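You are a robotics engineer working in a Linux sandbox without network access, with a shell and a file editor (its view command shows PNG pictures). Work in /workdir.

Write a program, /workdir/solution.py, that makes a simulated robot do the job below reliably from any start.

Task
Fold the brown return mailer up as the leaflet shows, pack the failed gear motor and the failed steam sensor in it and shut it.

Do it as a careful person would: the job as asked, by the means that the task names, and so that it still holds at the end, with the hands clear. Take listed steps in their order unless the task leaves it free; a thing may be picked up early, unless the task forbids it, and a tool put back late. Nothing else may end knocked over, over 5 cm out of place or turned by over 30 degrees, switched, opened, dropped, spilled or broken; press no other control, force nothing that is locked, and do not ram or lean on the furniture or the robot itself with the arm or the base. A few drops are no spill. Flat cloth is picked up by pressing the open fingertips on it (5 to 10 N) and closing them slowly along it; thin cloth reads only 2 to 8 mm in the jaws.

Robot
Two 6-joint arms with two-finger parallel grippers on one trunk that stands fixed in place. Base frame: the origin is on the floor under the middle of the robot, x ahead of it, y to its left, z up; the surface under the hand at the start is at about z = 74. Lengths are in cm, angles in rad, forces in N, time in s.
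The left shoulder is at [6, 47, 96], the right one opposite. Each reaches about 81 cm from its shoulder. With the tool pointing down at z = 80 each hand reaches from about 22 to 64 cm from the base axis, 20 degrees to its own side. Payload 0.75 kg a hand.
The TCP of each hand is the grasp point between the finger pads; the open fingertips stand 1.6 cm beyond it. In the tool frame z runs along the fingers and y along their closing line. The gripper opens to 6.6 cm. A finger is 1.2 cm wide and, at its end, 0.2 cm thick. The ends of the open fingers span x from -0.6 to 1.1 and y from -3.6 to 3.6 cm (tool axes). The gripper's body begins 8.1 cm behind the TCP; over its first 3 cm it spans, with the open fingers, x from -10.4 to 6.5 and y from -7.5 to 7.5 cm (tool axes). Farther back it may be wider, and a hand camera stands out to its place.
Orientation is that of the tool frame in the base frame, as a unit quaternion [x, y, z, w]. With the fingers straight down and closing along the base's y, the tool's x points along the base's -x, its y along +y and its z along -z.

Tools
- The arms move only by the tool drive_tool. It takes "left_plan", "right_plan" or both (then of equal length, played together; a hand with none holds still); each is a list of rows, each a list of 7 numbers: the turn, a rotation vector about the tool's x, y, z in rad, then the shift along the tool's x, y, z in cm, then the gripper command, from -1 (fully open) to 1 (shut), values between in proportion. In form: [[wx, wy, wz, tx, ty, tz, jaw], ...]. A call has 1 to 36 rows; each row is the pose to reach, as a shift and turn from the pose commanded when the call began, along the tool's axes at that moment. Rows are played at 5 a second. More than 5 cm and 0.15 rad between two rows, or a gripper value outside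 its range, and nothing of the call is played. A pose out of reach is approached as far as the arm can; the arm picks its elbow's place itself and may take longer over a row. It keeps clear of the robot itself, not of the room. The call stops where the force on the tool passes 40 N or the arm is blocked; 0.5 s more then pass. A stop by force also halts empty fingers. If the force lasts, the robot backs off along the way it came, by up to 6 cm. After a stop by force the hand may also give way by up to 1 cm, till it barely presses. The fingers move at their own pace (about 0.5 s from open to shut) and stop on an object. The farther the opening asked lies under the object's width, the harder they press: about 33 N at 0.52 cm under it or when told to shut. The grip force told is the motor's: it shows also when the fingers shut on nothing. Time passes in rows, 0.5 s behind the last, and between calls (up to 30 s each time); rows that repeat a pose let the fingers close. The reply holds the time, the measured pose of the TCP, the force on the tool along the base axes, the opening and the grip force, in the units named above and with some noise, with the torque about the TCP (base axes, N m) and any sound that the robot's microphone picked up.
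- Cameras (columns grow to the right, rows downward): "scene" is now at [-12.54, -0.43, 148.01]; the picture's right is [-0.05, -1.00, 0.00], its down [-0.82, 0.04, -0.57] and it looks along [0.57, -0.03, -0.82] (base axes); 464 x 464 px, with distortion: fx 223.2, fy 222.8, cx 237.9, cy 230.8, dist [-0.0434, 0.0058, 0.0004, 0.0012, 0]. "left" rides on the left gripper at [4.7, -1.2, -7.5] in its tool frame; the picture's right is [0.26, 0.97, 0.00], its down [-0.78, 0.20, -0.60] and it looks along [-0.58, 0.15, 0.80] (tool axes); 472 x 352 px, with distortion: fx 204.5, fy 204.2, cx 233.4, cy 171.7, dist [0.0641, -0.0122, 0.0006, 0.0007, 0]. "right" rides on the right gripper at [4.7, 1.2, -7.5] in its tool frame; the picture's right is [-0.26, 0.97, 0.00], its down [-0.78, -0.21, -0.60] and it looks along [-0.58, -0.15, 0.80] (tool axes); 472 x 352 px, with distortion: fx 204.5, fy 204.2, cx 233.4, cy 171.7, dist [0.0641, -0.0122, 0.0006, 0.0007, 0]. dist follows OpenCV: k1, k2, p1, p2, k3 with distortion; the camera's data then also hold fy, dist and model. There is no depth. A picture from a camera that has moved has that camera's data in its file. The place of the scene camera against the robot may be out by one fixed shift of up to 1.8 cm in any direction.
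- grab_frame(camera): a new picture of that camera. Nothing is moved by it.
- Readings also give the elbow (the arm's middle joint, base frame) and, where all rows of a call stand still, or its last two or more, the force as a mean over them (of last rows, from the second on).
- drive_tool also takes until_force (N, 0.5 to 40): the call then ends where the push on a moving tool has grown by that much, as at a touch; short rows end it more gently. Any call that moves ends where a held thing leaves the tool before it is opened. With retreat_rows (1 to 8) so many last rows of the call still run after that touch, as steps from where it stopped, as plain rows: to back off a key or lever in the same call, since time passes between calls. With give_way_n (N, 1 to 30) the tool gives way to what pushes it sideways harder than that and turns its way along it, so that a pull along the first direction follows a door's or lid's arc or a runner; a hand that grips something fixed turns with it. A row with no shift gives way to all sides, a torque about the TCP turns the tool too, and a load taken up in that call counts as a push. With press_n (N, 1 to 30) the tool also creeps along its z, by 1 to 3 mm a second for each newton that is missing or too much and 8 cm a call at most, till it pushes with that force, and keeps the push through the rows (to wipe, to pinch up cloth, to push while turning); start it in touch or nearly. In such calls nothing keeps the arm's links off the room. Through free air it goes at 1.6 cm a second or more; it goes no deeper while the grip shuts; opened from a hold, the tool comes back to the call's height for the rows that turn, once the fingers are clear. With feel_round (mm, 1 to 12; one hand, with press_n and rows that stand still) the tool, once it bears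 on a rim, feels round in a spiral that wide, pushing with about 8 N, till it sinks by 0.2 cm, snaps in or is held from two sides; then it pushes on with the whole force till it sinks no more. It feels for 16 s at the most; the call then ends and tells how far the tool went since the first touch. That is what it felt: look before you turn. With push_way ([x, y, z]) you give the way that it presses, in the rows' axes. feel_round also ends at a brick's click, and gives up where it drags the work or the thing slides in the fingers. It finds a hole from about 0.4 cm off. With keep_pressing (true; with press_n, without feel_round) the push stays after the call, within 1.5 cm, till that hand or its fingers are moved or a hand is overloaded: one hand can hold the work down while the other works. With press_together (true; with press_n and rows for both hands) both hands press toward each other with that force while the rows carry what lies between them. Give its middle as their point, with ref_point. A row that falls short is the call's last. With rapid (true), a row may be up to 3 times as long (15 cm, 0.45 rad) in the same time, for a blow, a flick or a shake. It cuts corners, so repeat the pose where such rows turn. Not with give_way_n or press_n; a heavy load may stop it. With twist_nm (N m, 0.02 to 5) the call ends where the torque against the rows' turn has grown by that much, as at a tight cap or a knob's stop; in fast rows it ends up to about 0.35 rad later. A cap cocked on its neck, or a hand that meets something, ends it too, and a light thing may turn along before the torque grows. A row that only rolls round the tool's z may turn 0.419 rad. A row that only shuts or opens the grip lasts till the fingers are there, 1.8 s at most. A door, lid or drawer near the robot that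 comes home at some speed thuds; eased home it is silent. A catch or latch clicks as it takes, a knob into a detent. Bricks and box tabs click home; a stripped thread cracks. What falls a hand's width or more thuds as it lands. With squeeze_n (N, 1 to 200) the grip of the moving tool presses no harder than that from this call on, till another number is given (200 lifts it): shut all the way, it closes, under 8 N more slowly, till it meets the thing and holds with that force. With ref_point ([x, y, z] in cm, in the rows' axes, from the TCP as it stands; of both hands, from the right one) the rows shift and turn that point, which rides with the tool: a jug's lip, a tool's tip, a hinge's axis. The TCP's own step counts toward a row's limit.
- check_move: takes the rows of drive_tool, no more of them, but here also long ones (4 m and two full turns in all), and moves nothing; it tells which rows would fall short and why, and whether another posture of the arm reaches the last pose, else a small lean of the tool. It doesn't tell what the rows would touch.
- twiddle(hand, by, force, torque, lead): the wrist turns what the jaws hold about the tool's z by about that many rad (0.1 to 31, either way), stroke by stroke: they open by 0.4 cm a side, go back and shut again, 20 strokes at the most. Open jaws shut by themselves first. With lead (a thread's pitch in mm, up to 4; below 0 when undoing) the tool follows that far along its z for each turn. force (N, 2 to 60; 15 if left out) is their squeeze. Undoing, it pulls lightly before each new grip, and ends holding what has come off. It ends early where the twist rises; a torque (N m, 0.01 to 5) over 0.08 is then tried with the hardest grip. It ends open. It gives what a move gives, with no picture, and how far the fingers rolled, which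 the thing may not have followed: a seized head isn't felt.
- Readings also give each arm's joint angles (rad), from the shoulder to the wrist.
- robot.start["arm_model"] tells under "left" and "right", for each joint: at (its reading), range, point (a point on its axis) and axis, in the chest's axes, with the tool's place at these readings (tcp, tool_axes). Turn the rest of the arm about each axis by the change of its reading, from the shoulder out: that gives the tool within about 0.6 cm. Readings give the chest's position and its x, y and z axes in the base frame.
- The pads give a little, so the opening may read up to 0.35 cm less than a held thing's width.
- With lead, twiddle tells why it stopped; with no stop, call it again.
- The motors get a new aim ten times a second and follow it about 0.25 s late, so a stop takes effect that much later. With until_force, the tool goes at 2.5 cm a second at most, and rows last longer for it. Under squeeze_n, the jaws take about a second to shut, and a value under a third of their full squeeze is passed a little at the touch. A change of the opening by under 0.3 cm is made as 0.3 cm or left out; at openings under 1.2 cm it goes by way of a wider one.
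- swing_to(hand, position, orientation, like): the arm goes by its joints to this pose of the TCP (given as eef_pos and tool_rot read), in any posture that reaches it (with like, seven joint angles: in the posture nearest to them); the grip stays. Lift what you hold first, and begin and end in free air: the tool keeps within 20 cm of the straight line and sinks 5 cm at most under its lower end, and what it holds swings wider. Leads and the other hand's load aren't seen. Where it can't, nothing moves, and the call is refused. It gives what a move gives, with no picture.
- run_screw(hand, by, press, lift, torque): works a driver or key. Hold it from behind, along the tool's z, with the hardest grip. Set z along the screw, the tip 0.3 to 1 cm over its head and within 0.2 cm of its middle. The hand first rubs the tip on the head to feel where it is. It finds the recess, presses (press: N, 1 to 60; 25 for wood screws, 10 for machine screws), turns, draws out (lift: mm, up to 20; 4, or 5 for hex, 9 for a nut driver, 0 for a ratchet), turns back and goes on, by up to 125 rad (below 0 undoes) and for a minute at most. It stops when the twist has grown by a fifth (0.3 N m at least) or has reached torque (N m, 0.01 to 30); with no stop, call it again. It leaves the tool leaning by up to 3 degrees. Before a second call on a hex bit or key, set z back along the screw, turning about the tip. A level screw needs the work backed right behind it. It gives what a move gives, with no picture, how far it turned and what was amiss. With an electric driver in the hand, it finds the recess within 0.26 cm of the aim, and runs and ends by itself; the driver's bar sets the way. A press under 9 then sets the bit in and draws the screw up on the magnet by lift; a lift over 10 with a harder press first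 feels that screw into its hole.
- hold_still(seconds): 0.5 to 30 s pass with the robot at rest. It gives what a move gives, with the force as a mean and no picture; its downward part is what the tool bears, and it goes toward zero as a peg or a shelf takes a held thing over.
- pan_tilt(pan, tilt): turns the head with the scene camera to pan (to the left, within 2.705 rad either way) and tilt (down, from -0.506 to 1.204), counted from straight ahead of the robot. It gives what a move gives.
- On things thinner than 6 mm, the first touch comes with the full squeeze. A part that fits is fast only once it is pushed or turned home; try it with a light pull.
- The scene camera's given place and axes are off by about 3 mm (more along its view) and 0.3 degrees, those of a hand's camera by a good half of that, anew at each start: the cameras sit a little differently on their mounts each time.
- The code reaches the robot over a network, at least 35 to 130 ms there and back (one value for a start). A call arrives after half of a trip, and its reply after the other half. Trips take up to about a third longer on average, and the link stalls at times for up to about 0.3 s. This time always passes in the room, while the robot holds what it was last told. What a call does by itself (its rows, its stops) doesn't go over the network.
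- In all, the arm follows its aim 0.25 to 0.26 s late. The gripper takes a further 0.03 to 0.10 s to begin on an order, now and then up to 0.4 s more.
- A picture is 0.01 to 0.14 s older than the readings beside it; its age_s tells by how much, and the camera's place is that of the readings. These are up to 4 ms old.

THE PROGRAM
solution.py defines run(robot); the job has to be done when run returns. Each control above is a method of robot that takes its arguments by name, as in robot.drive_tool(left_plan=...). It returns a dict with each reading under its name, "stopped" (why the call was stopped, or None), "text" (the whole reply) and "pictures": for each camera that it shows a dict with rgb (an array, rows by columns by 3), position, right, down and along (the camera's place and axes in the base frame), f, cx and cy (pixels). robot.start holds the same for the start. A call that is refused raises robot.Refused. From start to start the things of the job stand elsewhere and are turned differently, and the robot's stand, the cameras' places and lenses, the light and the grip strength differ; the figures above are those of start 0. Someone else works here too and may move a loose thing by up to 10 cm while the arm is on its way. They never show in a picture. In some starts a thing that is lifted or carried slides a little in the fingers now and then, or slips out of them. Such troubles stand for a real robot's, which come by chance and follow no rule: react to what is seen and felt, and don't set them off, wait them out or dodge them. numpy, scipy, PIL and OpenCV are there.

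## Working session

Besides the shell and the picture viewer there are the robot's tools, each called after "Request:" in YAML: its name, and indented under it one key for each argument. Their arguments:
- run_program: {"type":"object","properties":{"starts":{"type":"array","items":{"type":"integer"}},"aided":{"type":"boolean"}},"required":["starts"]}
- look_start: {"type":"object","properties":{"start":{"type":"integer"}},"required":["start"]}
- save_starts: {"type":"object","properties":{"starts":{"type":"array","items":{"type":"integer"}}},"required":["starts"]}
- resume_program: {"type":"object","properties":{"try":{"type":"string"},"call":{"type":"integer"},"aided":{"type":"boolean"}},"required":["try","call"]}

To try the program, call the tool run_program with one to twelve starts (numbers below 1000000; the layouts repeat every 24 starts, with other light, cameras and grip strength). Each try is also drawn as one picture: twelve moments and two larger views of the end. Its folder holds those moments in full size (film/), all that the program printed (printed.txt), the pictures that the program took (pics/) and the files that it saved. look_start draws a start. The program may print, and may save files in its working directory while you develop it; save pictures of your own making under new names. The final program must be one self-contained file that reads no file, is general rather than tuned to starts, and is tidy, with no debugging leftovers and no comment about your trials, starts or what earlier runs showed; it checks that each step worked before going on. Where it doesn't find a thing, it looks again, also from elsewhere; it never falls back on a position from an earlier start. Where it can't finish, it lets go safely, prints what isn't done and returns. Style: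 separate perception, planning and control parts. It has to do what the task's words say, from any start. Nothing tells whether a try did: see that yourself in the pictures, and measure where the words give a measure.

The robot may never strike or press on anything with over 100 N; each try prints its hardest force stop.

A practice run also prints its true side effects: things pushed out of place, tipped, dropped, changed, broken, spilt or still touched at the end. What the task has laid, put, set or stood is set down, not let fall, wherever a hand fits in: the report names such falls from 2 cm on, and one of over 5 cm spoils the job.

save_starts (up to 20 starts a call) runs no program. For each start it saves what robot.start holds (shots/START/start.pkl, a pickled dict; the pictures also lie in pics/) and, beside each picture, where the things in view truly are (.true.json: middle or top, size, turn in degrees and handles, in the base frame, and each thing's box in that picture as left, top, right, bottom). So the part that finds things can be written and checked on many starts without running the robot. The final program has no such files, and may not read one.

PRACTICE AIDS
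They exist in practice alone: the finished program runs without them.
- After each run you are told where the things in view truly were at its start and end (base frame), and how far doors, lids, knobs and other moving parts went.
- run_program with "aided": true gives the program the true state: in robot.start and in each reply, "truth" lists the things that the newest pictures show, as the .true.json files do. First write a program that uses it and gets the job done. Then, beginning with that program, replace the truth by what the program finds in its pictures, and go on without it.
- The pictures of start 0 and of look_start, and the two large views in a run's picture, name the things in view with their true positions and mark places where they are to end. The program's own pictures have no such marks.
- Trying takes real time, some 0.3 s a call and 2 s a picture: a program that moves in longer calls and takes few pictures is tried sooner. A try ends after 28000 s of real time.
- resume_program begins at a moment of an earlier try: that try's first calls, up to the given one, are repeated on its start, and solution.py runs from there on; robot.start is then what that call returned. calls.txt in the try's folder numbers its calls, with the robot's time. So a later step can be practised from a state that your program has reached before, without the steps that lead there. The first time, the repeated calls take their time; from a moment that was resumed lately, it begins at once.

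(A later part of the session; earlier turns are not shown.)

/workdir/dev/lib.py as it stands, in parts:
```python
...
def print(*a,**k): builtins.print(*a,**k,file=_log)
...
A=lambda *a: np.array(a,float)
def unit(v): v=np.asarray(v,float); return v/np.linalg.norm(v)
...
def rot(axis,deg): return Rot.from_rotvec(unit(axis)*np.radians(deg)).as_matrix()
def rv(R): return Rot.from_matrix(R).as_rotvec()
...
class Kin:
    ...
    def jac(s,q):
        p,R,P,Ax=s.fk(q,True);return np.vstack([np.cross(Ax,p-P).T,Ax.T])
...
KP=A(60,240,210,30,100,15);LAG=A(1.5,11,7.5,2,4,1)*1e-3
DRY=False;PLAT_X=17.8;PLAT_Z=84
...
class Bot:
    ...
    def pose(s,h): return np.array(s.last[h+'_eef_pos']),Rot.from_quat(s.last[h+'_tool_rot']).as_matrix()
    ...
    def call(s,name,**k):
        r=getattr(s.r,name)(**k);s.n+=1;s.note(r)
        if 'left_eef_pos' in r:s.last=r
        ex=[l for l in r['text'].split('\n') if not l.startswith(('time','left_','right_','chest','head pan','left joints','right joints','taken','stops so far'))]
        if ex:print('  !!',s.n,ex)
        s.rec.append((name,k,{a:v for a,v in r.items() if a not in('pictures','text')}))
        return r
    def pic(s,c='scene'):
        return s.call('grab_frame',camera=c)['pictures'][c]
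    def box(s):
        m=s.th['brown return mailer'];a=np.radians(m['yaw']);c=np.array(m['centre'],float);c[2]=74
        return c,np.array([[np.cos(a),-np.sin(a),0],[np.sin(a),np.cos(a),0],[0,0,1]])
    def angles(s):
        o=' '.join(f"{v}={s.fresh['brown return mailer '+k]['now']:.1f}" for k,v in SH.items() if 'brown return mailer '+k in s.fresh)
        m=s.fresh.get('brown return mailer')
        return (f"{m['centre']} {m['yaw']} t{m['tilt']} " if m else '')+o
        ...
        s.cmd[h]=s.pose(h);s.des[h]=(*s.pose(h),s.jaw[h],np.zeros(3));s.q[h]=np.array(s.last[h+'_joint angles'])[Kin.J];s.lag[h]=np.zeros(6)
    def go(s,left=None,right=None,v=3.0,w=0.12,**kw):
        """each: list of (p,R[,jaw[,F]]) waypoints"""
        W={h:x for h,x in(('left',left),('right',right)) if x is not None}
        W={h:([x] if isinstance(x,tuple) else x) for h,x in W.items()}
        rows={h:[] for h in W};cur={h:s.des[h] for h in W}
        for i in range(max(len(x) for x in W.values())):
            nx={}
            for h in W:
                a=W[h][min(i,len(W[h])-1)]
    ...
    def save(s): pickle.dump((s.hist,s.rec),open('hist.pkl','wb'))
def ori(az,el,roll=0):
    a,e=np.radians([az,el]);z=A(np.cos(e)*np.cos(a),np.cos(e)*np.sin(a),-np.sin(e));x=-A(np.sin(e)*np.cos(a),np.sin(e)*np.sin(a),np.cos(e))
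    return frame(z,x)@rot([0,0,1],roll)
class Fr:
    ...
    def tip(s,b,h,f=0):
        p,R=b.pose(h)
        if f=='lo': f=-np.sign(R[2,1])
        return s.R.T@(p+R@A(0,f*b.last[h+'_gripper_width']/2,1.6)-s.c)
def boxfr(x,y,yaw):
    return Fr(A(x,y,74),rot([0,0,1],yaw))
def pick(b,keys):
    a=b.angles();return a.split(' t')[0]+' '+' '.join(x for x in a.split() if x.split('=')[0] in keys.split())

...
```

```bash
cd /workdir; cut -c1-190 runs/018*/log.txt
```

```text
2  R [21.22  2.7   2.18] [ 1. -5.  3.] [35.1, -1.9, 74.1] -82.0 ro=-0.0 rt=-0.0 ri=-0.0
  !! 3 ['stopped in row 5 (left hand): the force on the tool passed its limit at 40 N (the readings are from after the stop); the commanded pose is now the measured one']
3  R [21.2   2.76  2.11] [-0.  2. -0.] [35.1, -1.9, 74.1] -82.0 ro=0.0 rt=-0.0 ri=-0.0
6 down R [21.28  2.8   0.64] [ 4. -9. 13.] [35.1, -1.9, 74.1] -82.0 ro=0.0 rt=-0.0 ri=-0.0
7 slide R [21.27  2.81  0.63] [ 4. -5.  4.] [35.1, -1.9, 74.1] -82.0 ro=0.0 rt=-0.0 ri=-0.0
8 slide R [21.21  2.95  0.64] [ 7. -5.  6.] [35.1, -1.9, 74.1] -82.0 ro=0.0 rt=-0.0 ri=-0.0
9 press R [20.54  2.59  0.69] [ 4.  3. -5.] [35.1, -1.8, 74.1] -82.0 ro=-0.0 rt=0.0 ri=0.0
10 5 R [19.55  1.99  1.  ] [-2.  6. -6.] [35.1, -1.6, 74.2] -82.0 ro=0.0 rt=-0.0 ri=0.0
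11 10 R [19.33  1.93  1.55] [-0.  5. -6.] [35.1, -1.6, 74.1] -82.0 ro=0.0 rt=-0.0 ri=0.0
12 20 R [19.26  1.73  2.44] [-1.  4. -6.] [35.1, -1.6, 74.1] -82.0 ro=0.0 rt=-0.0 ri=0.0
13 30 R [18.91  1.71  3.42] [-0.  6. -6.] [35.1, -1.6, 74.1] -82.0 ro=0.0 rt=-0.0 ri=0.0
14 45 R [18.32  1.75  4.45] [ 0.  0. -4.] [35.1, -1.6, 74.1] -82.0 ro=0.0 rt=-0.0 ri=0.0
15 60 R [17.5   1.83  5.29] [ 1.  1. -5.] [35.1, -1.6, 74.1] -82.0 ro=0.0 rt=-0.0 ri=0.0
17 release R [18.92  2.7   7.26] [-2.  7. -5.] [35.1, -1.6, 74.1] -82.0 ro=0.0 rt=-0.0 ri=0.0
18 3s R [18.92  2.64  7.31] [-2.  5. -4.] [35.1, -1.6, 74.1] -82.0 ro=0.0 rt=-0.0 ri=0.0
19  R [18.92  2.64  7.31] [-2.  5. -4.] [35.1, -1.6, 74.1] -82.0 ro=0.0 rt=-0.0 ri=0.0
```

```bash
cd /workdir; cat > solution.py <<'E'
import sys,time; sys.path.insert(0,'/workdir/dev')
from lib import *
def run(robot):
    b=Bot(robot);F=Fr(*b.box());t0=time.time()
    OL=ori(10,55);OR=ori(180,40,-90)
    def sh(t): print(b.n,t,b.last['time'],'L',F.tip(b,'left'),np.round(F.R.T@b.last['left_force']),'R',F.tip(b,'right','lo'),np.round(F.R.T@b.last['right_force']),pick(b,'ro rt ri'))
    L=lambda p,f=(0,0,0):F(p,OR,-1,'lo',f);Y=2.8
    b.go(left=F([-3,0,12],OL,-1),right=L([21.5,Y,15]))
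    b.go(left=F([-3,0,2],OL,-1),right=L([21.5,Y,2]));sh('')
    def raw(h,rows,way=None,**k):
        R=b.cmd[h][1]
        if way is not None:k['push_way']=list(R.T@F.R@unit(way))
        return b.call('drive_tool',**{h+'_plan':[[0,0,0,*map(float,R.T@F.R@A(*r)),-1] for r in rows]},**k)
    raw('left',[[0,0,0]]*10,[0,0,-1],press_n=15,keep_pressing=True);sh('hold')
    raw('right',[[0,0,0]]*10,[0,0,-1],press_n=1);sh('touch')
    raw('right',[[0,0,0]]*2);sh('still')
    raw('right',[[-0.15*i,0,0] for i in range(1,11)],[0,0,-1],press_n=1);sh('slide')
    b.pic('right')
    raw('right',[[0,0,0]]*5,[-1,0,0],press_n=6);sh('push')
    for k in range(4):
        raw('right',[[0,0,0.2*i] for i in range(1,6)],[-1,0,0],press_n=6);sh('lift')
    b.pic('right')
    raw('right',[[0.5*i,0,0] for i in range(1,8)]);sh('release')
    b.call('hold_still',seconds=3);sh('3s')
    b.pic('right');sh('')
    print(time.time()-t0);b.save()
E
python dev/dry.py 23 | grep -v '!!\|^[0-9]'
```

```text
time 25.0
```

Request:
run_program:
  starts: [23]
  aided: true

```text
start 23: the program ran to its end; ended at 30 s after 16 calls; force stops 0; side effects: wr box is still touched; picture: runs/019_start23/film.png
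truly, at the start (base frame, cm): brown return mailer middle [35.1, -1.9, 74.1], turned -82.0 degrees; failed gear motor middle [39.5, 29.3, 74.9], turned -104.0 degrees; brown return mailer inside top [35.5, -1.9, 74.3], turned -82.0 degrees; failed steam sensor middle [30.6, -28.9, 74.9], turned -89.0 degrees; brown return mailer right inner wall middle [37.6, -19.4, 74.1], turned to -0.0 degrees (shut 90.0, open 0.0); brown return mailer right wall top middle [37.2, -16.2, 74.1], turned to -0.0 degrees (shut 90.0, open 0.0); brown return mailer right outer wall middle [36.7, -13.0, 74.1], turned to -0.0 degrees (shut 90.0, open 0.0); brown return mailer right front ear middle [29.0, -13.0, 74.1], turned to -0.0 degrees (shut 90.0, open 0.0); brown return mailer right back ear middle [44.1, -10.8, 74.1], turned to 0.0 degrees (shut 90.0, open 0.0); brown return mailer left inner wall middle [32.6, 15.5, 74.1], turned to -0.0 degrees (shut 90.0, open 0.0); brown return mailer left wall top middle [33.0, 12.4, 74.1], turned to -0.0 degrees (shut 90.0, open 0.0); brown return mailer left outer wall middle [33.5, 9.2, 74.1], turned to -0.0 degrees (shut 90.0, open 0.0); brown return mailer left front ear middle [26.1, 7.0, 74.1], turned to -0.0 degrees (shut 90.0, open 0.0); brown return mailer left back ear middle [41.2, 9.2, 74.1], turned to 0.0 degrees (shut 90.0, open 0.0); brown return mailer right lid wing middle [51.7, -8.9, 74.1], turned to 0.0 degrees (shut 90.0, open 0.0); brown return mailer front wall middle [27.4, -3.0, 74.1], turned to 0.0 degrees (shut 90.0, open 0.0)
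truly, at the end (base frame, cm): brown return mailer middle [35.2, -2.1, 74.1], turned -82.0 degrees; failed gear motor middle [39.5, 29.3, 74.9], turned -104.0 degrees; brown return mailer inside top [35.6, -2.0, 74.3], turned -82.0 degrees; failed steam sensor middle [30.6, -28.9, 74.9], turned -89.0 degrees; brown return mailer right wall top middle [37.3, -16.4, 74.2], turned to -0.0 degrees (shut 90.0, open 0.0); brown return mailer left outer wall middle [33.6, 9.1, 74.2], turned to 0.0 degrees (shut 90.0, open 0.0); brown return mailer right outer wall middle [36.8, -13.2, 74.1], turned to 0.0 degrees (shut 90.0, open 0.0); brown return mailer right inner wall middle [37.7, -19.5, 74.2], turned to -0.0 degrees (shut 90.0, open 0.0); brown return mailer back wall middle [42.9, -1.0, 74.1], turned to 0.0 degrees (shut 90.0, open 0.0); brown return mailer front wall middle [27.5, -3.2, 74.2], turned to 0.1 degrees (shut 90.0, open 0.0); brown return mailer left back ear middle [41.3, 9.0, 74.2], turned to 0.0 degrees (shut 90.0, open 0.0); brown return mailer right back ear middle [44.2, -11.0, 74.2], turned to 0.0 degrees (shut 90.0, open 0.0); brown return mailer left front ear middle [26.2, 6.9, 74.2], turned to 0.0 degrees (shut 90.0, open 0.0); brown return mailer left wall top middle [33.1, 12.3, 74.2], turned to -0.0 degrees (shut 90.0, open 0.0); brown return mailer right front ear middle [29.1, -13.2, 74.2], turned to -0.0 degrees (shut 90.0, open 0.0); brown return mailer left inner wall middle [32.7, 15.4, 74.2], turned to -0.0 degrees (shut 90.0, open 0.0)
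truly, parts that move: brown return mailer right inner wall turns from 90 (shut) to 0 (open) degrees: -0 at the start, -0 to -0 on the way, -0 at the end; brown return mailer right wall top turns from 90 (shut) to 0 (open) degrees: -0 at the start, -0 to -0 on the way, -0 at the end; brown return mailer right outer wall turns from 90 (shut) to 0 (open) degrees: -0 at the start, -0 to -0 on the way, 0 at the end; brown return mailer right front ear turns from 90 (shut) to 0 (open) degrees: -0 at the start, -0 to -0 on the way, -0 at the end; brown return mailer right back ear turns from 90 (shut) to 0 (open) degrees: 0 at the start, 0 to 0 on the way, 0 at the end; brown return mailer left inner wall turns from 90 (shut) to 0 (open) degrees: -0 at the start, -0 to -0 on the way, -0 at the end; brown return mailer left wall top turns from 90 (shut) to 0 (open) degrees: -0 at the start, -0 to -0 on the way, -0 at the end; brown return mailer left outer wall turns from 90 (shut) to 0 (open) degrees: -0 at the start, -0 to -0 on the way, 0 at the end
```

```bash
cd /workdir; cut -c1-290 runs/019*/log.txt
```

```text
2  7.4 L [-3.34 -0.17  1.81] [-5. -2.  4.] R [21.5   2.72  2.17] [ 1. -5.  3.] [35.1, -1.9, 74.1] -82.0 ro=-0.0 rt=-0.0 ri=-0.0
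3 hold 10.0 L [-2.84  0.15  0.56] [-12.  -5.  18.] R [21.46  2.82  2.03] [ 0. -4.  3.] [35.1, -2.0, 74.1] -82.0 ro=0.0 rt=-0.0 ri=-0.0
4 touch 12.6 L [-2.79  0.17  0.57] [-12.  -5.  16.] R [21.44  2.82  1.61] [ 1. -4.  3.] [35.1, -2.0, 74.1] -82.0 ro=0.0 rt=-0.0 ri=-0.0
5 still 13.6 L [-2.78  0.18  0.57] [-11.  -5.  17.] R [21.43  2.84  1.61] [ 1. -5.  3.] [35.2, -2.0, 74.1] -82.0 ro=0.0 rt=-0.0 ri=-0.0
6 slide 16.2 L [-2.75  0.18  0.56] [-10.  -4.  15.] R [20.    2.77  1.06] [ 2. -5.  4.] [35.2, -2.0, 74.1] -82.0 ro=0.0 rt=-0.0 ri=-0.0
8 push 18.0 L [-2.69  0.2   0.56] [-8. -4. 15.] R [18.48  2.83  0.99] [ 1. -4.  4.] [35.2, -2.0, 74.1] -82.0 ro=0.0 rt=-0.0 ri=-0.0
9 lift 19.6 L [-2.68  0.24  0.55] [-11.  -5.  17.] R [17.15  2.35  1.05] [ 2. -1. -4.] [35.2, -2.0, 74.1] -82.0 ro=0.0 rt=-0.0 ri=-0.0
10 lift 21.2 L [-2.67  0.24  0.55] [-10.  -4.  17.] R [15.67  2.33  1.89] [ 0. -1. -4.] [35.2, -2.0, 74.1] -82.0 ro=0.0 rt=-0.0 ri=-0.0
11 lift 22.8 L [-2.66  0.25  0.55] [-10.  -5.  17.] R [14.11  2.35  2.78] [ 1. -0. -4.] [35.2, -2.0, 74.1] -82.0 ro=0.0 rt=-0.0 ri=-0.0
12 lift 24.5 L [-2.65  0.24  0.55] [-10.  -5.  17.] R [12.65  2.33  3.75] [ 1. -0. -4.] [35.2, -2.0, 74.1] -82.0 ro=0.0 rt=-0.0 ri=-0.0
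14 release 26.6 L [-2.63  0.26  0.55] [-9. -4. 16.] R [15.79  2.9   4.01] [-3.  5. -5.] [35.2, -2.1, 74.1] -82.0 ro=0.0 rt=-0.0 ri=-0.0
15 3s 30.2 L [-2.62  0.26  0.55] [-9. -3. 16.] R [15.81  2.84  4.05] [-2.  5. -5.] [35.2, -2.1, 74.1] -82.0 ro=0.0 rt=-0.0 ri=-0.0
16  30.2 L [-2.62  0.26  0.55] [-9. -3. 16.] R [15.81  2.84  4.05] [-2.  5. -5.] [35.2, -2.1, 74.1] -82.0 ro=0.0 rt=-0.0 ri=-0.0
35.55494499206543
```

```bash
cd /workdir; cat > solution.py <<'E'
import sys,time; sys.path.insert(0,'/workdir/dev')
from lib import *
def run(robot):
    b=Bot(robot);F=Fr(*b.box());t0=time.time()
    OL=ori(10,55);OR=ori(180,40,-90)
    def sh(t): print(b.n,t,b.last['time'],'R',F.tip(b,'right','lo'),np.round(F.R.T@b.last['right_force']),pick(b,'ro rt ri'))
    L=lambda p,f=(0,0,0):F(p,OR,-1,'lo',f);Y=2.8
    b.go(left=F([-3,0,12],OL,-1),right=L([21.3,Y,15]))
    b.go(left=F([-3,0,2],OL,-1),right=L([21.3,Y,1.5]));sh('')
    def raw(h,rows,way=None,**k):
        R=b.cmd[h][1]
        if way is not None:k['push_way']=list(R.T@F.R@unit(way))
        return b.call('drive_tool',**{h+'_plan':[[0,0,0,*map(float,R.T@F.R@A(*r)),-1] for r in rows]},**k)
    raw('left',[[0,0,0]]*10,[0,0,-1],press_n=20,keep_pressing=True);sh('hold')
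    raw('right',[[0,0,0]]*12,[0,0,-1],press_n=3);sh('touch')
    raw('right',[[0,0,0]]*2);sh('still')
    raw('right',[[-0.12*i,0,0] for i in range(1,11)],[0,0,-1],press_n=2);sh('slide')
    b.pic('right')
    raw('right',[[0,0,0]]*5,[-1,0,0],press_n=7);sh('push')
    for k in range(5):
        raw('right',[[0,0,0.2*i] for i in range(1,6)],[-1,0,0],press_n=7);sh('lift')
    b.pic('right')
    raw('right',[[0.5*i,0,0] for i in range(1,8)]);sh('release')
    b.call('hold_still',seconds=3);sh('3s')
    b.pic('right');sh('')
    print(time.time()-t0);b.save()
E

```

```text
(no output)
```

Request:
run_program:
  starts: [23]
  aided: true

```text
start 23: the program ran to its end; ended at 32 s after 17 calls; force stops 0; side effects: wr box is still touched; picture: runs/020_start23/film.png
truly, at the start (base frame, cm): brown return mailer middle [35.1, -1.9, 74.1], turned -82.0 degrees; failed gear motor middle [39.5, 29.3, 74.9], turned -104.0 degrees; brown return mailer inside top [35.5, -1.9, 74.3], turned -82.0 degrees; failed steam sensor middle [30.6, -28.9, 74.9], turned -89.0 degrees; brown return mailer right inner wall middle [37.6, -19.4, 74.1], turned to -0.0 degrees (shut 90.0, open 0.0); brown return mailer right wall top middle [37.2, -16.2, 74.1], turned to -0.0 degrees (shut 90.0, open 0.0); brown return mailer right outer wall middle [36.7, -13.0, 74.1], turned to -0.0 degrees (shut 90.0, open 0.0); brown return mailer right front ear middle [29.0, -13.0, 74.1], turned to -0.0 degrees (shut 90.0, open 0.0); brown return mailer right back ear middle [44.1, -10.8, 74.1], turned to 0.0 degrees (shut 90.0, open 0.0); brown return mailer left inner wall middle [32.6, 15.5, 74.1], turned to -0.0 degrees (shut 90.0, open 0.0); brown return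 mailer left wall top middle [33.0, 12.4, 74.1], turned to -0.0 degrees (shut 90.0, open 0.0); brown return mailer left outer wall middle [33.5, 9.2, 74.1], turned to -0.0 degrees (shut 90.0, open 0.0); brown return mailer left front ear middle [26.1, 7.0, 74.1], turned to -0.0 degrees (shut 90.0, open 0.0); brown return mailer left back ear middle [41.2, 9.2, 74.1], turned to 0.0 degrees (shut 90.0, open 0.0); brown return mailer right lid wing middle [51.7, -8.9, 74.1], turned to 0.0 degrees (shut 90.0, open 0.0); brown return mailer front wall middle [27.4, -3.0, 74.1], turned to 0.0 degrees (shut 90.0, open 0.0)
truly, at the end (base frame, cm): brown return mailer middle [35.3, -2.1, 74.1], turned -81.0 degrees; failed gear motor middle [39.5, 29.3, 74.9], turned -104.0 degrees; brown return mailer inside top [35.7, -2.0, 74.3], turned -81.0 degrees; failed steam sensor middle [30.6, -28.9, 74.9], turned -89.0 degrees; brown return mailer left outer wall middle [33.6, 9.1, 74.2], turned to 0.1 degrees (shut 90.0, open 0.0); brown return mailer right inner wall middle [37.9, -19.5, 74.6], turned to 9.8 degrees (shut 90.0, open 0.0); brown return mailer back wall middle [43.0, -0.9, 74.2], turned to 0.0 degrees (shut 90.0, open 0.0); brown return mailer front wall middle [27.6, -3.2, 74.2], turned to 0.1 degrees (shut 90.0, open 0.0); brown return mailer right wall top middle [37.4, -16.4, 74.2], turned to -1.6 degrees (shut 90.0, open 0.0); brown return mailer left back ear middle [41.3, 9.1, 74.2], turned to 0.0 degrees (shut 90.0, open 0.0); brown return mailer left front ear middle [26.2, 6.8, 74.2], turned to 0.0 degrees (shut 90.0, open 0.0); brown return mailer left wall top middle [33.1, 12.3, 74.2], turned to -0.0 degrees (shut 90.0, open 0.0); brown return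 mailer right outer wall middle [36.9, -13.2, 74.2], turned to 0.2 degrees (shut 90.0, open 0.0); brown return mailer right back ear middle [44.3, -10.9, 74.2], turned to 0.0 degrees (shut 90.0, open 0.0); brown return mailer left inner wall middle [32.6, 15.4, 74.2], turned to -0.0 degrees (shut 90.0, open 0.0); brown return mailer lid middle [50.5, 0.2, 74.2], turned to -0.0 degrees (shut 90.0, open 0.0)
truly, parts that move: brown return mailer right inner wall turns from 90 (shut) to 0 (open) degrees: -0 at the start, -0 to 31.6 on the way, 9.8 at the end; brown return mailer right wall top turns from 90 (shut) to 0 (open) degrees: -0 at the start, -1.6 to 14.7 on the way, -1.6 at the end; brown return mailer right outer wall turns from 90 (shut) to 0 (open) degrees: -0 at the start, -0 to 0.3 on the way, 0.2 at the end; brown return mailer right front ear turns from 90 (shut) to 0 (open) degrees: -0 at the start, -0 to -0 on the way, 0 at the end; brown return mailer right back ear turns from 90 (shut) to 0 (open) degrees: 0 at the start, 0 to 0 on the way, 0 at the end; brown return mailer left inner wall turns from 90 (shut) to 0 (open) degrees: -0 at the start, -0 to -0 on the way, -0 at the end; brown return mailer left wall top turns from 90 (shut) to 0 (open) degrees: -0 at the start, -0 to -0 on the way, -0 at the end; brown return mailer left outer wall turns from 90 (shut) to 0 (open) degrees: -0 at the start, -0 to 0.1 on the way, 0.1 at the end
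```

```bash
cd /workdir; cut -c1-290 runs/020*/log.txt
```

```text
2  7.5 R [21.22  2.67  1.6 ] [ 1. -5.  3.] [35.1, -1.9, 74.1] -82.0 ro=-0.0 rt=-0.0 ri=-0.0
3 hold 10.1 R [21.23  2.74  1.54] [ 0. -4.  3.] [35.1, -2.0, 74.1] -82.0 ro=0.0 rt=-0.0 ri=-0.0
4 touch 13.2 R [21.22  2.77  0.63] [ 2. -5.  6.] [35.1, -2.0, 74.1] -82.0 ro=0.0 rt=-0.0 ri=-0.0
5 still 14.2 R [21.22  2.77  0.64] [ 2. -5.  5.] [35.2, -2.0, 74.1] -82.0 ro=0.0 rt=-0.0 ri=-0.0
6 slide 16.8 R [20.72  2.95  0.65] [ 4. -3.  4.] [35.2, -2.0, 74.1] -82.0 ro=0.0 rt=-0.0 ri=-0.0
8 push 18.5 R [20.71  3.28  0.64] [ 6. -3.  2.] [35.2, -2.0, 74.1] -82.0 ro=0.0 rt=-0.0 ri=-0.0
9 lift 20.1 R [20.71  3.2   0.71] [ 7.  1. -7.] [35.2, -2.0, 74.1] -82.0 ro=0.3 rt=-0.0 ri=-0.0
10 lift 21.7 R [20.56  3.29  1.67] [ 8.  1. -5.] [35.2, -2.0, 74.1] -82.0 ro=-0.0 rt=4.0 ri=4.3
11 lift 23.3 R [20.29  3.38  2.68] [ 7.  0. -4.] [35.2, -2.0, 74.1] -81.0 ro=-0.0 rt=8.9 ri=9.6
12 lift 24.9 R [19.73  3.4   3.92] [ 7.  1. -3.] [35.2, -2.0, 74.1] -81.0 ro=-0.0 rt=14.6 ri=17.2
13 lift 26.5 R [18.81  3.37  4.99] [ 4.  1. -2.] [35.2, -2.0, 74.1] -81.0 ro=-0.0 rt=14.7 ri=31.6
15 release 28.6 R [20.87  2.91  5.02] [-1.  6. -5.] [35.3, -2.0, 74.1] -81.0 ro=0.2 rt=-1.6 ri=9.8
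16 3s 32.2 R [20.86  2.86  5.06] [-1.  4. -4.] [35.3, -2.1, 74.1] -81.0 ro=0.2 rt=-1.6 ri=9.8
17  32.2 R [20.86  2.86  5.06] [-1.  4. -4.] [35.3, -2.1, 74.1] -81.0 ro=0.2 rt=-1.6 ri=9.8
38.08859848976135
```

```bash
cd /workdir/dev; cat > /tmp/fit.py <<'E'
import sys;sys.path.insert(0,'/workdir/dev')
from lib import *
import glob
am=pickle.load(open('/workdir/shots/23/start.pkl','rb'))['arm_model']
K={h:Kin(am[h]) for h in('left','right')}
D=[];T=[]
for f in sorted(glob.glob('/workdir/runs/0*start23/hist.pkl')):
    n=int(f.split('/')[-2][:3])
    if n>=19 or n==16:continue
    try: hist,rec=pickle.load(open(f,'rb'))
    except Exception as e: print(f,e);continue
    for H in hist:
        r=rec[H[0]-1][2]
        if r['stopped']:break
        for h in K:
            q=np.array(r[h+'_joint angles'])[Kin.J];p,R=H[1][h]
            pm=np.array(r[h+'_eef_pos']);Rm=Rot.from_quat(r[h+'_tool_rot']).as_matrix()
            J=K[h].jac(q);d=np.linalg.solve(J,np.r_[p-pm,rv(R@Rm.T)])
            W=np.r_[np.array(r[h+'_force'])/100,r[h+'_wrist_torque']]
            if np.abs(d).max()<0.2 and abs(q[4])>0.2: D.append(d);T.append(-J.T@W)
D=np.array(D);T=np.array(T);print(len(D))
for j in range(6):
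    X=np.c_[T[:,j],np.ones(len(T))];c=np.linalg.lstsq(X,D[:,j],rcond=None)[0];r=D[:,j]-X@c
    print(j,'KP',1/c[0],'off mrad',c[1]*1e3,'res mrad',r.std()*1e3,np.median(np.abs(r))*1e3,'raw',D[:,j].std()*1e3)
E
python /tmp/fit.py; cat /workdir/runs/020*/calls.txt | cut -c1-150
```

```text
104
0 KP 103.16929399335949 off mrad -2.181874030281164 res mrad 9.907662082615982 4.173731149749623 raw 15.039255450272876
1 KP 237.3297772709475 off mrad 1.0788720772151554 res mrad 6.68723628187549 4.536619447474832 raw 15.36446793438794
2 KP 269.5777898652163 off mrad -0.9651688548010857 res mrad 5.483014048778403 3.609279190466462 raw 7.846875944955684
3 KP 164.00957290522277 off mrad 4.433013138504145 res mrad 11.000398008333198 4.963710673145548 raw 11.18691591231847
4 KP 312.2650231941421 off mrad -2.916182771302724 res mrad 3.461635639396434 2.259830452044923 raw 4.54469039427651
5 KP 32.4183302780175 off mrad -7.020804386056955 res mrad 10.377320275694688 7.049505264827814 raw 10.509165521311978
1 5.9 s drive_tool
2 7.5 s drive_tool
3 10.1 s drive_tool
4 13.2 s drive_tool
5 14.2 s drive_tool
6 16.8 s drive_tool
7 16.9 s grab_frame
8 18.5 s drive_tool
9 20.1 s drive_tool
10 21.7 s drive_tool
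11 23.3 s drive_tool
12 24.9 s drive_tool
13 26.5 s drive_tool
14 26.6 s grab_frame
15 28.6 s drive_tool
16 32.2 s hold_still
17 32.3 s grab_frame
```

```bash
cd /workdir; cat > solution.py <<'E'
import sys,time; sys.path.insert(0,'/workdir/dev')
from lib import *
def run(robot):
    b=Bot(robot);F=Fr(*b.box());t0=time.time();g=np.random.default_rng(0)
    for i in range(40):
        if i%4==0:
            a=[(ori(g.uniform(-10,35),g.uniform(42,70),g.uniform(-50,50)),A(g.uniform(-14,-8),g.uniform(-3,6),g.uniform(5,9))),(ori(180-g.uniform(-10,35),g.uniform(42,70),g.uniform(-50,50)),A(g.uniform(8,14),g.uniform(-3,6),g.uniform(5,9)))]
        b.go(left=[F(a[0][1]+g.normal(0,1,3),a[0][0],-1)]*3,right=[F(a[1][1]+g.normal(0,1,3),a[1][0],-1)]*3)
    for k in range(2):
        OL=ori(10,55+20*k);OR=ori(170,45+20*k)
        b.go(left=F([-12,0,4],OL,1),right=F([12,0,4],OR,1))
        for z in (2,1,0.5,0,-0.3,0,0.5,1.5):
            b.go(left=[F([-12,0,z],OL,1)]*3,right=[F([12,0,z],OR,1)]*3)
    b.save()
E
python dev/dry.py 23 | grep -v '!!\|^[0-9]'
```

```text
Traceback (most recent call last):
  File "/workdir/dev/dry.py", line 31, in <module>
    runpy.run_path('/workdir/solution.py')['run'](f);print('time',f.r['time'])
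    ~~~~~~~~~~~~~~~~~~~~~~~~~~~~~~~~~~~~~~~~~~~~~^^^
  File "/workdir/solution.py", line 8, in run
    b.go(left=[F(a[0][1]+g.normal(0,1,3),a[0][0],-1)]*3,right=[F(a[1][1]+g.normal(0,1,3),a[1][0],-1)]*3)
    ~~~~^^^^^^^^^^^^^^^^^^^^^^^^^^^^^^^^^^^^^^^^^^^^^^^^^^^^^^^^^^^^^^^^^^^^^^^^^^^^^^^^^^^^^^^^^^^^^^^^
  File "/workdir/dev/lib.py", line 127, in go
    if e>0.5: raise Exception(f'IK {h} {p} {e} {q}')
              ^^^^^^^^^^^^^^^^^^^^^^^^^^^^^^^^^^^^^^
Exception: IK left [36.04 10.97 80.1 ] 7.400452718340036 [ 0.84  0.44  2.18  2.78  0.25 -3.05]
```

Request:
run_program:
  starts: [23]
  aided: true

```text
start 23: the program crashed; ended at 28 s after 16 calls; force stops 0; side effects: none; picture: runs/021_start23/film.png
truly, at the start (base frame, cm): brown return mailer middle [35.1, -1.9, 74.1], turned -82.0 degrees; failed gear motor middle [39.5, 29.3, 74.9], turned -104.0 degrees; brown return mailer inside top [35.5, -1.9, 74.3], turned -82.0 degrees; failed steam sensor middle [30.6, -28.9, 74.9], turned -89.0 degrees; brown return mailer right inner wall middle [37.6, -19.4, 74.1], turned to -0.0 degrees (shut 90.0, open 0.0); brown return mailer right wall top middle [37.2, -16.2, 74.1], turned to -0.0 degrees (shut 90.0, open 0.0); brown return mailer right outer wall middle [36.7, -13.0, 74.1], turned to -0.0 degrees (shut 90.0, open 0.0); brown return mailer right front ear middle [29.0, -13.0, 74.1], turned to -0.0 degrees (shut 90.0, open 0.0); brown return mailer right back ear middle [44.1, -10.8, 74.1], turned to 0.0 degrees (shut 90.0, open 0.0); brown return mailer left inner wall middle [32.6, 15.5, 74.1], turned to -0.0 degrees (shut 90.0, open 0.0); brown return mailer left wall top middle [33.0, 12.4, 74.1], turned to -0.0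 degrees (shut 90.0, open 0.0); brown return mailer left outer wall middle [33.5, 9.2, 74.1], turned to -0.0 degrees (shut 90.0, open 0.0); brown return mailer left front ear middle [26.1, 7.0, 74.1], turned to -0.0 degrees (shut 90.0, open 0.0); brown return mailer left back ear middle [41.2, 9.2, 74.1], turned to 0.0 degrees (shut 90.0, open 0.0); brown return mailer right lid wing middle [51.7, -8.9, 74.1], turned to 0.0 degrees (shut 90.0, open 0.0); brown return mailer front wall middle [27.4, -3.0, 74.1], turned to 0.0 degrees (shut 90.0, open 0.0)
truly, at the end (base frame, cm): brown return mailer middle [35.1, -1.9, 74.1], turned -82.0 degrees; failed gear motor middle [39.5, 29.3, 74.9], turned -104.0 degrees; brown return mailer inside top [35.5, -1.9, 74.3], turned -82.0 degrees; failed steam sensor middle [30.6, -28.9, 74.9], turned -89.0 degrees; brown return mailer left back ear middle [41.2, 9.2, 74.1], turned to 0.0 degrees (shut 90.0, open 0.0); brown return mailer left wall top middle [33.0, 12.4, 74.1], turned to -0.0 degrees (shut 90.0, open 0.0); brown return mailer left outer wall middle [33.5, 9.2, 74.1], turned to -0.0 degrees (shut 90.0, open 0.0); brown return mailer right back ear middle [44.1, -10.8, 74.1], turned to 0.0 degrees (shut 90.0, open 0.0); brown return mailer right outer wall middle [36.7, -13.0, 74.1], turned to -0.0 degrees (shut 90.0, open 0.0); brown return mailer left inner wall middle [32.6, 15.5, 74.1], turned to -0.0 degrees (shut 90.0, open 0.0); brown return mailer right wall top middle [37.2, -16.2, 74.1], turned to -0.0 degrees (shut 90.0, open 0.0); brown return mailer right inner wall middle [37.6, -19.4, 74.1], turned to -0.0 degrees (shut 90.0, open 0.0); brown return mailer left lid wing middle [49.1, 9.5, 74.1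], turned to 0.0 degrees (shut 90.0, open 0.0); brown return mailer back wall middle [42.8, -0.8, 74.1], turned to -0.0 degrees (shut 90.0, open 0.0); brown return mailer right lid wing middle [51.7, -8.9, 74.1], turned to 0.0 degrees (shut 90.0, open 0.0); brown return mailer left front ear middle [26.1, 7.0, 74.1], turned to -0.0 degrees (shut 90.0, open 0.0)
truly, parts that move: brown return mailer right inner wall turns from 90 (shut) to 0 (open) degrees: -0 at the start, -0 to -0 on the way, -0 at the end; brown return mailer right wall top turns from 90 (shut) to 0 (open) degrees: -0 at the start, -0 to -0 on the way, -0 at the end; brown return mailer right outer wall turns from 90 (shut) to 0 (open) degrees: -0 at the start, -0 to -0 on the way, -0 at the end; brown return mailer right front ear turns from 90 (shut) to 0 (open) degrees: -0 at the start, -0 to -0 on the way, -0 at the end; brown return mailer right back ear turns from 90 (shut) to 0 (open) degrees: 0 at the start, 0 to 0 on the way, 0 at the end; brown return mailer left inner wall turns from 90 (shut) to 0 (open) degrees: -0 at the start, -0 to -0 on the way, -0 at the end; brown return mailer left wall top turns from 90 (shut) to 0 (open) degrees: -0 at the start, -0 to -0 on the way, -0 at the end; brown return mailer left outer wall turns from 90 (shut) to 0 (open) degrees: -0 at the start, -0 to -0 on the way, -0 at the end
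Traceback (most recent call last):
  File "solution.py", line 8, in run
    b.go(left=[F(a[0][1]+g.normal(0,1,3),a[0][0],-1)]*3,right=[F(a[1][1]+g.normal(0,1,3),a[1][0],-1)]*3)
    ~~~~^^^^^^^^^^^^^^^^^^^^^^^^^^^^^^^^^^^^^^^^^^^^^^^^^^^^^^^^^^^^^^^^^^^^^^^^^^^^^^^^^^^^^^^^^^^^^^^^
  File "/workdir/dev/lib.py", line 127, in go
    if e>0.5: raise Exception(f'IK {h} {p} {e} {q}')
              ^^^^^^^^^^^^^^^^^^^^^^^^^^^^^^^^^^^^^^
Exception: IK left [36.04 10.97 80.1 ] 7.400452718340036 [ 0.84  0.44  2.18  2.78  0.25 -3.05]
```

```bash
cd /workdir; cat > solution.py <<'E'
import sys,time; sys.path.insert(0,'/workdir/dev')
from lib import *
def run(robot):
    b=Bot(robot);F=Fr(*b.box());t0=time.time();g=np.random.default_rng(0)
    for i in range(32):
        if i%4==0:
            a=[(ori(g.uniform(-25,0),g.uniform(55,85),g.uniform(-20,20)),A(g.uniform(-16,-10),g.uniform(-3,6),g.uniform(5,9))),(ori(180-g.uniform(-25,0),g.uniform(55,85),g.uniform(-20,20)),A(g.uniform(10,16),g.uniform(-3,6),g.uniform(5,9)))]
        j=lambda:rot(g.normal(0,1,3),3)
        b.go(left=[F(a[0][1]+g.normal(0,1,3),a[0][0]@j(),-1)]*3,right=[F(a[1][1]+g.normal(0,1,3),a[1][0]@j(),-1)]*3)
    for k in range(2):
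        OL=ori(-10,55+25*k);OR=ori(190,55+25*k)
        b.go(left=F([-12,0,4],OL,1),right=F([12,0,4],OR,1))
        for z in (2,1,0.5,0.2,0,0.2,0.5,1.5):
            b.go(left=[F([-12,0,z],OL,1)]*3,right=[F([12,0,z],OR,1)]*3)
    b.save()
E
python dev/dry.py 23 | grep -v '!!\|^[0-9]'
```

```text
time 64.20000000000002
```

Request:
run_program:
  starts: [23]
  aided: true

```text
start 23: the program ran to its end; ended at 70 s after 50 calls; force stops 0; side effects: none; picture: runs/022_start23/film.png
truly, at the start (base frame, cm): brown return mailer middle [35.1, -1.9, 74.1], turned -82.0 degrees; failed gear motor middle [39.5, 29.3, 74.9], turned -104.0 degrees; brown return mailer inside top [35.5, -1.9, 74.3], turned -82.0 degrees; failed steam sensor middle [30.6, -28.9, 74.9], turned -89.0 degrees; brown return mailer right inner wall middle [37.6, -19.4, 74.1], turned to -0.0 degrees (shut 90.0, open 0.0); brown return mailer right wall top middle [37.2, -16.2, 74.1], turned to -0.0 degrees (shut 90.0, open 0.0); brown return mailer right outer wall middle [36.7, -13.0, 74.1], turned to -0.0 degrees (shut 90.0, open 0.0); brown return mailer right front ear middle [29.0, -13.0, 74.1], turned to -0.0 degrees (shut 90.0, open 0.0); brown return mailer right back ear middle [44.1, -10.8, 74.1], turned to 0.0 degrees (shut 90.0, open 0.0); brown return mailer left inner wall middle [32.6, 15.5, 74.1], turned to -0.0 degrees (shut 90.0, open 0.0); brown return mailer left wall top middle [33.0, 12.4, 74.1], turned to -0.0 degrees (shut 90.0, open 0.0); brown return mailer left outer wall middle [33.5, 9.2, 74.1], turned to -0.0 degrees (shut 90.0, open 0.0); brown return mailer left front ear middle [26.1, 7.0, 74.1], turned to -0.0 degrees (shut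 90.0, open 0.0); brown return mailer left back ear middle [41.2, 9.2, 74.1], turned to 0.0 degrees (shut 90.0, open 0.0); brown return mailer right lid wing middle [51.7, -8.9, 74.1], turned to 0.0 degrees (shut 90.0, open 0.0); brown return mailer front wall middle [27.4, -3.0, 74.1], turned to 0.0 degrees (shut 90.0, open 0.0)
truly, at the end (base frame, cm): brown return mailer middle [35.1, -1.9, 74.2], turned -82.0 degrees; failed gear motor middle [39.5, 29.3, 74.9], turned -104.0 degrees; brown return mailer inside top [35.5, -1.9, 74.3], turned -82.0 degrees; failed steam sensor middle [30.6, -28.9, 74.9], turned -89.0 degrees; brown return mailer right outer wall middle [36.7, -13.1, 74.1], turned to -0.0 degrees (shut 90.0, open 0.0); brown return mailer left outer wall middle [33.5, 9.2, 74.2], turned to 0.0 degrees (shut 90.0, open 0.0); brown return mailer left wall top middle [33.0, 12.4, 74.2], turned to 0.5 degrees (shut 90.0, open 0.0); brown return mailer right wall top middle [37.2, -16.3, 74.2], turned to 0.9 degrees (shut 90.0, open 0.0); brown return mailer left inner wall middle [32.6, 15.5, 74.2], turned to -0.0 degrees (shut 90.0, open 0.0); brown return mailer right inner wall middle [37.6, -19.4, 74.2], turned to -0.0 degrees (shut 90.0, open 0.0); brown return mailer right front ear middle [29.0, -13.0, 74.2], turned to 0.0 degrees (shut 90.0, open 0.0); brown return mailer left front ear middle [26.1, 7.0, 74.2], turned to 0.0 degrees (shut 90.0, open 0.0); brown return mailer right back ear middle [44.1, -10.8, 74.2], turned to 0.0 degrees (shut 90.0, open 0.0); brown return mailer left back ear middle [41.2, 9.2, 74.2], turned to 0.0 degrees (shut 90.0, open 0.0); brown return mailer front wall middle [27.4, -3.0, 74.2], turned to 0.0 degrees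 (shut 90.0, open 0.0); brown return mailer back wall middle [42.8, -0.8, 74.1], turned to 0.0 degrees (shut 90.0, open 0.0)
truly, parts that move: brown return mailer right inner wall turns from 90 (shut) to 0 (open) degrees: -0 at the start, -0 to -0 on the way, -0 at the end; brown return mailer right wall top turns from 90 (shut) to 0 (open) degrees: -0 at the start, -0 to 0.9 on the way, 0.9 at the end; brown return mailer right outer wall turns from 90 (shut) to 0 (open) degrees: -0 at the start, -0.1 to -0 on the way, -0 at the end; brown return mailer right front ear turns from 90 (shut) to 0 (open) degrees: -0 at the start, -0 to -0 on the way, 0 at the end; brown return mailer right back ear turns from 90 (shut) to 0 (open) degrees: 0 at the start, 0 to 0 on the way, 0 at the end; brown return mailer left inner wall turns from 90 (shut) to 0 (open) degrees: -0 at the start, -0 to -0 on the way, -0 at the end; brown return mailer left wall top turns from 90 (shut) to 0 (open) degrees: -0 at the start, -0 to 0.5 on the way, 0.5 at the end; brown return mailer left outer wall turns from 90 (shut) to 0 (open) degrees: -0 at the start, -0.1 to -0 on the way, 0 at the end
```

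```bash
cd /workdir/dev; cat > /tmp/fit.py <<'E'
import sys;sys.path.insert(0,'/workdir/dev')
from lib import *
import glob
from scipy.optimize import least_squares
st=pickle.load(open('/workdir/shots/23/start.pkl','rb'));am=st['arm_model']
hist,rec=pickle.load(open(glob.glob('/workdir/runs/022*/hist.pkl')[0],'rb'))
for h in('left','right'):
    K=Kin(am[h]);p0=np.array(st[h+'_eef_pos']);R0=Rot.from_quat(st[h+'_tool_rot']).as_matrix()
    S=[]
    for H in hist:
        r=rec[H[0]-1][2]
        if r['stopped']:print('stop',H[0]);break
        q=np.array(r[h+'_joint angles'])[Kin.J];J=K.jac(q)
        S.append((H[1][h],np.array(r[h+'_eef_pos']),Rot.from_quat(r[h+'_tool_rot']).as_matrix(),J,-J.T@np.r_[np.array(r[h+'_force'])/100,r[h+'_wrist_torque']]))
    T=np.array([s[4] for s in S])
    def D(x):
        dR=Rot.from_rotvec(x[3:6]).as_matrix()
        return np.array([np.linalg.solve(J,np.r_[dR@(p-p0)+p0+x[:3]-pm,rv(dR@R@Rm.T)]) for (p,R),pm,Rm,J,t in S])
    def res(x): return (D(x)-T*x[6:12]-x[12:18]).ravel()*1e3
    o=least_squares(res,np.zeros(18));x=o.x
    print(h,'off',x[:3],x[3:6]*1e3,'KP',1/x[6:12],'b mrad',x[12:]*1e3,'res',res(x).reshape(-1,6).std(0))
    print(' free lag mrad min/max',D(x)[:32].min(0)*1e3,D(x)[:32].max(0)*1e3,'tau',T[:32].min(0),T[:32].max(0))
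    print(' raw',D(np.zeros(6))[:32].mean(0)*1e3)
    print(np.c_[D(x)[32:]*1e3,T[32:]/KP*1e3].round(0)[[2,3,4,5,6,7,8,12,13,14,15]])
E
python /tmp/fit.py
```

```text
left off [4.51 3.98 0.91] [-12.04  -7.79 146.85] KP [3184.35  137.69  262.74  -93.42 2988.8   -69.58] b mrad [-145.2   -27.43    7.41   -0.03    1.72    1.89] res [2.26 9.91 3.56 5.26 4.96 5.56]
 free lag mrad min/max [-151.78  -46.76   -2.69   -8.81   -8.28   -8.27] [-140.24  -11.82   20.6     9.97    9.15   13.44] tau [-0.88 -2.05 -2.61 -0.27 -1.38 -0.08] [0.98 1.61 2.52 0.34 2.   0.09]
 raw [ 0.12 -3.64  1.12 -1.37 -2.74 -0.09]
[[-144.  -15.    2.    3.   -2.   -5.   -6.    1.   -7.   11.   -7.    5.]
 [-144.  -15.    1.   -8.   -3.   10.   -7.    3.   -4.    7.   -7.    4.]
 [-144.   -7.    0.   -5.   -2.    2.   -2.   11.   -6.    8.  -10.    0.]
 [-143.   -4.    0.   -3.   -5.   -1.   -1.   20.   -6.    8.  -15.   -1.]
 [-144.  -28.    8.   -3.   -4.   -1.   -2.    6.   -1.   -1.   -5.   -3.]
 [-145.  -39.   14.   -1.    2.    1.    7.   -4.    2.   -2.    6.   -1.]
 [-145.  -46.   20.   -2.    1.    3.    8.   -7.    5.   -6.   10.   -2.]
 [-145.  -15.    8.    3.    2.   -2.   -3.    3.   -1.    0.   -5.    3.]
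 [-144.   -9.    7.    1.   -4.    0.   -1.   12.   -2.    2.  -11.    3.]
 [-143.   -5.    8.    2.   -8.   -1.   -3.   18.   -4.    3.  -18.    4.]
 [-144.  -24.   10.   -3.    1.    2.   -2.    3.   -3.   -1.   -5.   -0.]]
right off [-6.98  8.73 -0.04] [  3.99  -5.7  267.32] KP [-630.31  191.11  309.83  106.87  460.71   13.3 ] b mrad [265.17   9.14 -20.75   1.58  -2.29  -3.24] res [2.66 9.97 4.27 4.18 6.16 7.15]
 free lag mrad min/max [261.06  -9.62 -33.52  -5.48 -10.84 -10.06] [271.6   24.78  -6.84  11.82  10.11   6.21] tau [-0.8  -2.17 -2.81 -0.28 -1.62 -0.06] [1.07 1.26 2.39 0.5  1.78 0.07]
 raw [-0.25 -6.76  5.79  2.69 -5.6  -1.79]
[[264.  28. -30.   8.  -7. -13. -10.   8.  -8.  10. -17.   1.]
 [266.  37. -28.  10. -17. -21.  -7.  21. -11.  13. -28.  -4.]
 [267.  44. -30.   8. -20. -23.  -1.  29. -10.  10. -34.  -8.]
 [267.  48. -31.  11. -22. -28.  -3.  31. -14.  17. -40.  -8.]
 [268.  26. -26.   2. -16. -13.  -3.  16.  -9.  10. -22.  -6.]
 [266.  13. -20.  -1. -10.  -5.  -2.  10.  -1.  -2. -10.  -4.]
 [267.  -6. -17. -11.   1.  15.  14.  -4.   7.  -9.  12.  -0.]
 [261.  25. -16.   1.  -2.  -9.  -2.  16.   8.  -5.  -2.  -1.]
 [262.  32. -18.  -2.  -7.  -7.   2.  19.   2.  -0. -12.  -1.]
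 [262.  36. -18.  -0. -11. -10.  -4.  27.   3.  -2. -17.   1.]
 [262.  18. -16.  -2.  -2. -10.  -5.  10.   2.  -5.  -3.  -3.]]
```

```bash
cd /workdir; python - <<'E'
s=open('dev/lib.py').read()
s=s.replace('''    def go(s,left=None''','''    def adopt(s,h):
        p,R=s.pose(h);q=np.array(s.last[h+'_joint angles'])[Kin.J];dx=s.K[h].jac(q)@s.lag[h]
        s.cmd[h]=(p+dx[:3],Rot.from_rotvec(dx[3:]).as_matrix()@R);s.des[h]=(p,R,s.jaw[h],np.zeros(3));s.q[h]=q
    def servo(s,tol=0.15,n=3,**k):
        H=[h for h in('left','right') if h in k];T={h:(k[h] if isinstance(k[h],tuple) else k[h][-1]) for h in H}
        for h in H:s.adopt(h)
        s.go(**k)
        for i in range(n):
            bad={h:T[h] for h in H if np.linalg.norm(s.pose(h)[0]-T[h][0])>tol or np.linalg.norm(rv(s.pose(h)[1].T@T[h][1]))>0.03}
            if not bad:break
            for h in bad:s.adopt(h)
            s.go(**bad)
    def press(s,h,way,N,rows=8,shift=(0,0,0),jaw=None,**k):
        R=s.pose(h)[1];q0=np.array(s.last[h+'_joint angles'])[Kin.J];j=s.jaw[h] if jaw is None else jaw
        r=s.call('drive_tool',**{h+'_plan':[[0,0,0,*map(float,R.T@np.array(shift,float)*(i+1)/rows),float(j)] for i in range(rows)]},push_way=list(map(float,R.T@unit(way))),press_n=N,**k)
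        s.jaw[h]=j;s.lag[h]=np.clip(s.lag[h]+3*(np.array(s.last[h+'_joint angles'])[Kin.J]-q0),-LAG,LAG);s.adopt(h)
        if DRY:s.r.c[h]=s.cmd[h]
        return r
    def go(s,left=None''')
open('dev/lib.py','w').write(s)
E
cat > solution.py <<'E'
import sys,time; sys.path.insert(0,'/workdir/dev')
from lib import *
def run(robot):
    b=Bot(robot);F=Fr(*b.box());t0=time.time();DN=A(0,0,-1)
    OL=ori(-10,60);OR=ori(180,40,-90)
    def sh(t,k='ro rt ri'): print(b.n,t,b.last['time'],'L',F.tip(b,'left','lo'),'R',F.tip(b,'right','lo'),np.round(F.R.T@b.last['right_force']),b.last['right_gripper_width'],pick(b,k))
    L=lambda p,j=-0.3:F(p,OR,j,'lo');Y=2.6
    b.servo(left=[F([-2,0,12],OL,-1),F([-2,0,2],OL,-1)],right=[L([21.3,Y,15]),L([21.3,Y,1.5])]);sh('')
    b.press('left',DN,20,8,keep_pressing=True)
    b.press('right',DN,3,12);sh('touch');z=F.tip(b,'right','lo')[2]
    b.press('right',DN,2,8,F.R@A(-1.2,0,0));sh('slide')
    b.press('right',F.R@A(-1,0,0),7,5);sh('push')
    b.press('right',F.R@A(-1,0,0),7,22,A(0,0,5.5));sh('lift')
    b.servo(right=L([22,Y,5]),n=0);sh('release')
    b.servo(right=L([22,Y-1,z+0.4]));sh('down')
    b.servo(right=L([18.2,Y-1,z+0.4]));sh('under');b.pic('right')
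    p,R=b.pose('right');b.adopt('right');b.go(right=[(p,R,1)]*4);sh('pinch');b.pic('right')
    b.servo(left=F([-8,0,6],OL,-1),n=0);sh('free')
    G=boxfr(39.5,0,-90);p,R=b.pose('right');T=G.R@F.R.T
    b.servo(right=(G.c+T@(p-F.c),T@R,1),v=1);F=Fr(*b.box());sh('dragged')
    p,R=b.pose('right')
    for dz in (3,6,9):
        b.servo(right=(p+[0,0,dz],R,1),n=0);sh(dz,'F B L T ro rt ri lo');print(b.angles()[:40],{k[20:]:v['centre'][2] for k,v in b.fresh.items() if 'centre' in v})
    b.pic();b.pic('left');b.pic('right')
    print(time.time()-t0);b.save()
E
python dev/dry.py 23 | grep -v '!!\|^[0-9]'
```

```text
[35.1, -1.9, 74.1] -82.0 t0 F=45.0 B=45. {'': 74.9}
[35.1, -1.9, 74.1] -82.0 t0 F=45.0 B=45. {'': 74.9}
[35.1, -1.9, 74.1] -82.0 t0 F=45.0 B=45. {'': 74.9}
time 36.900000000000006
```

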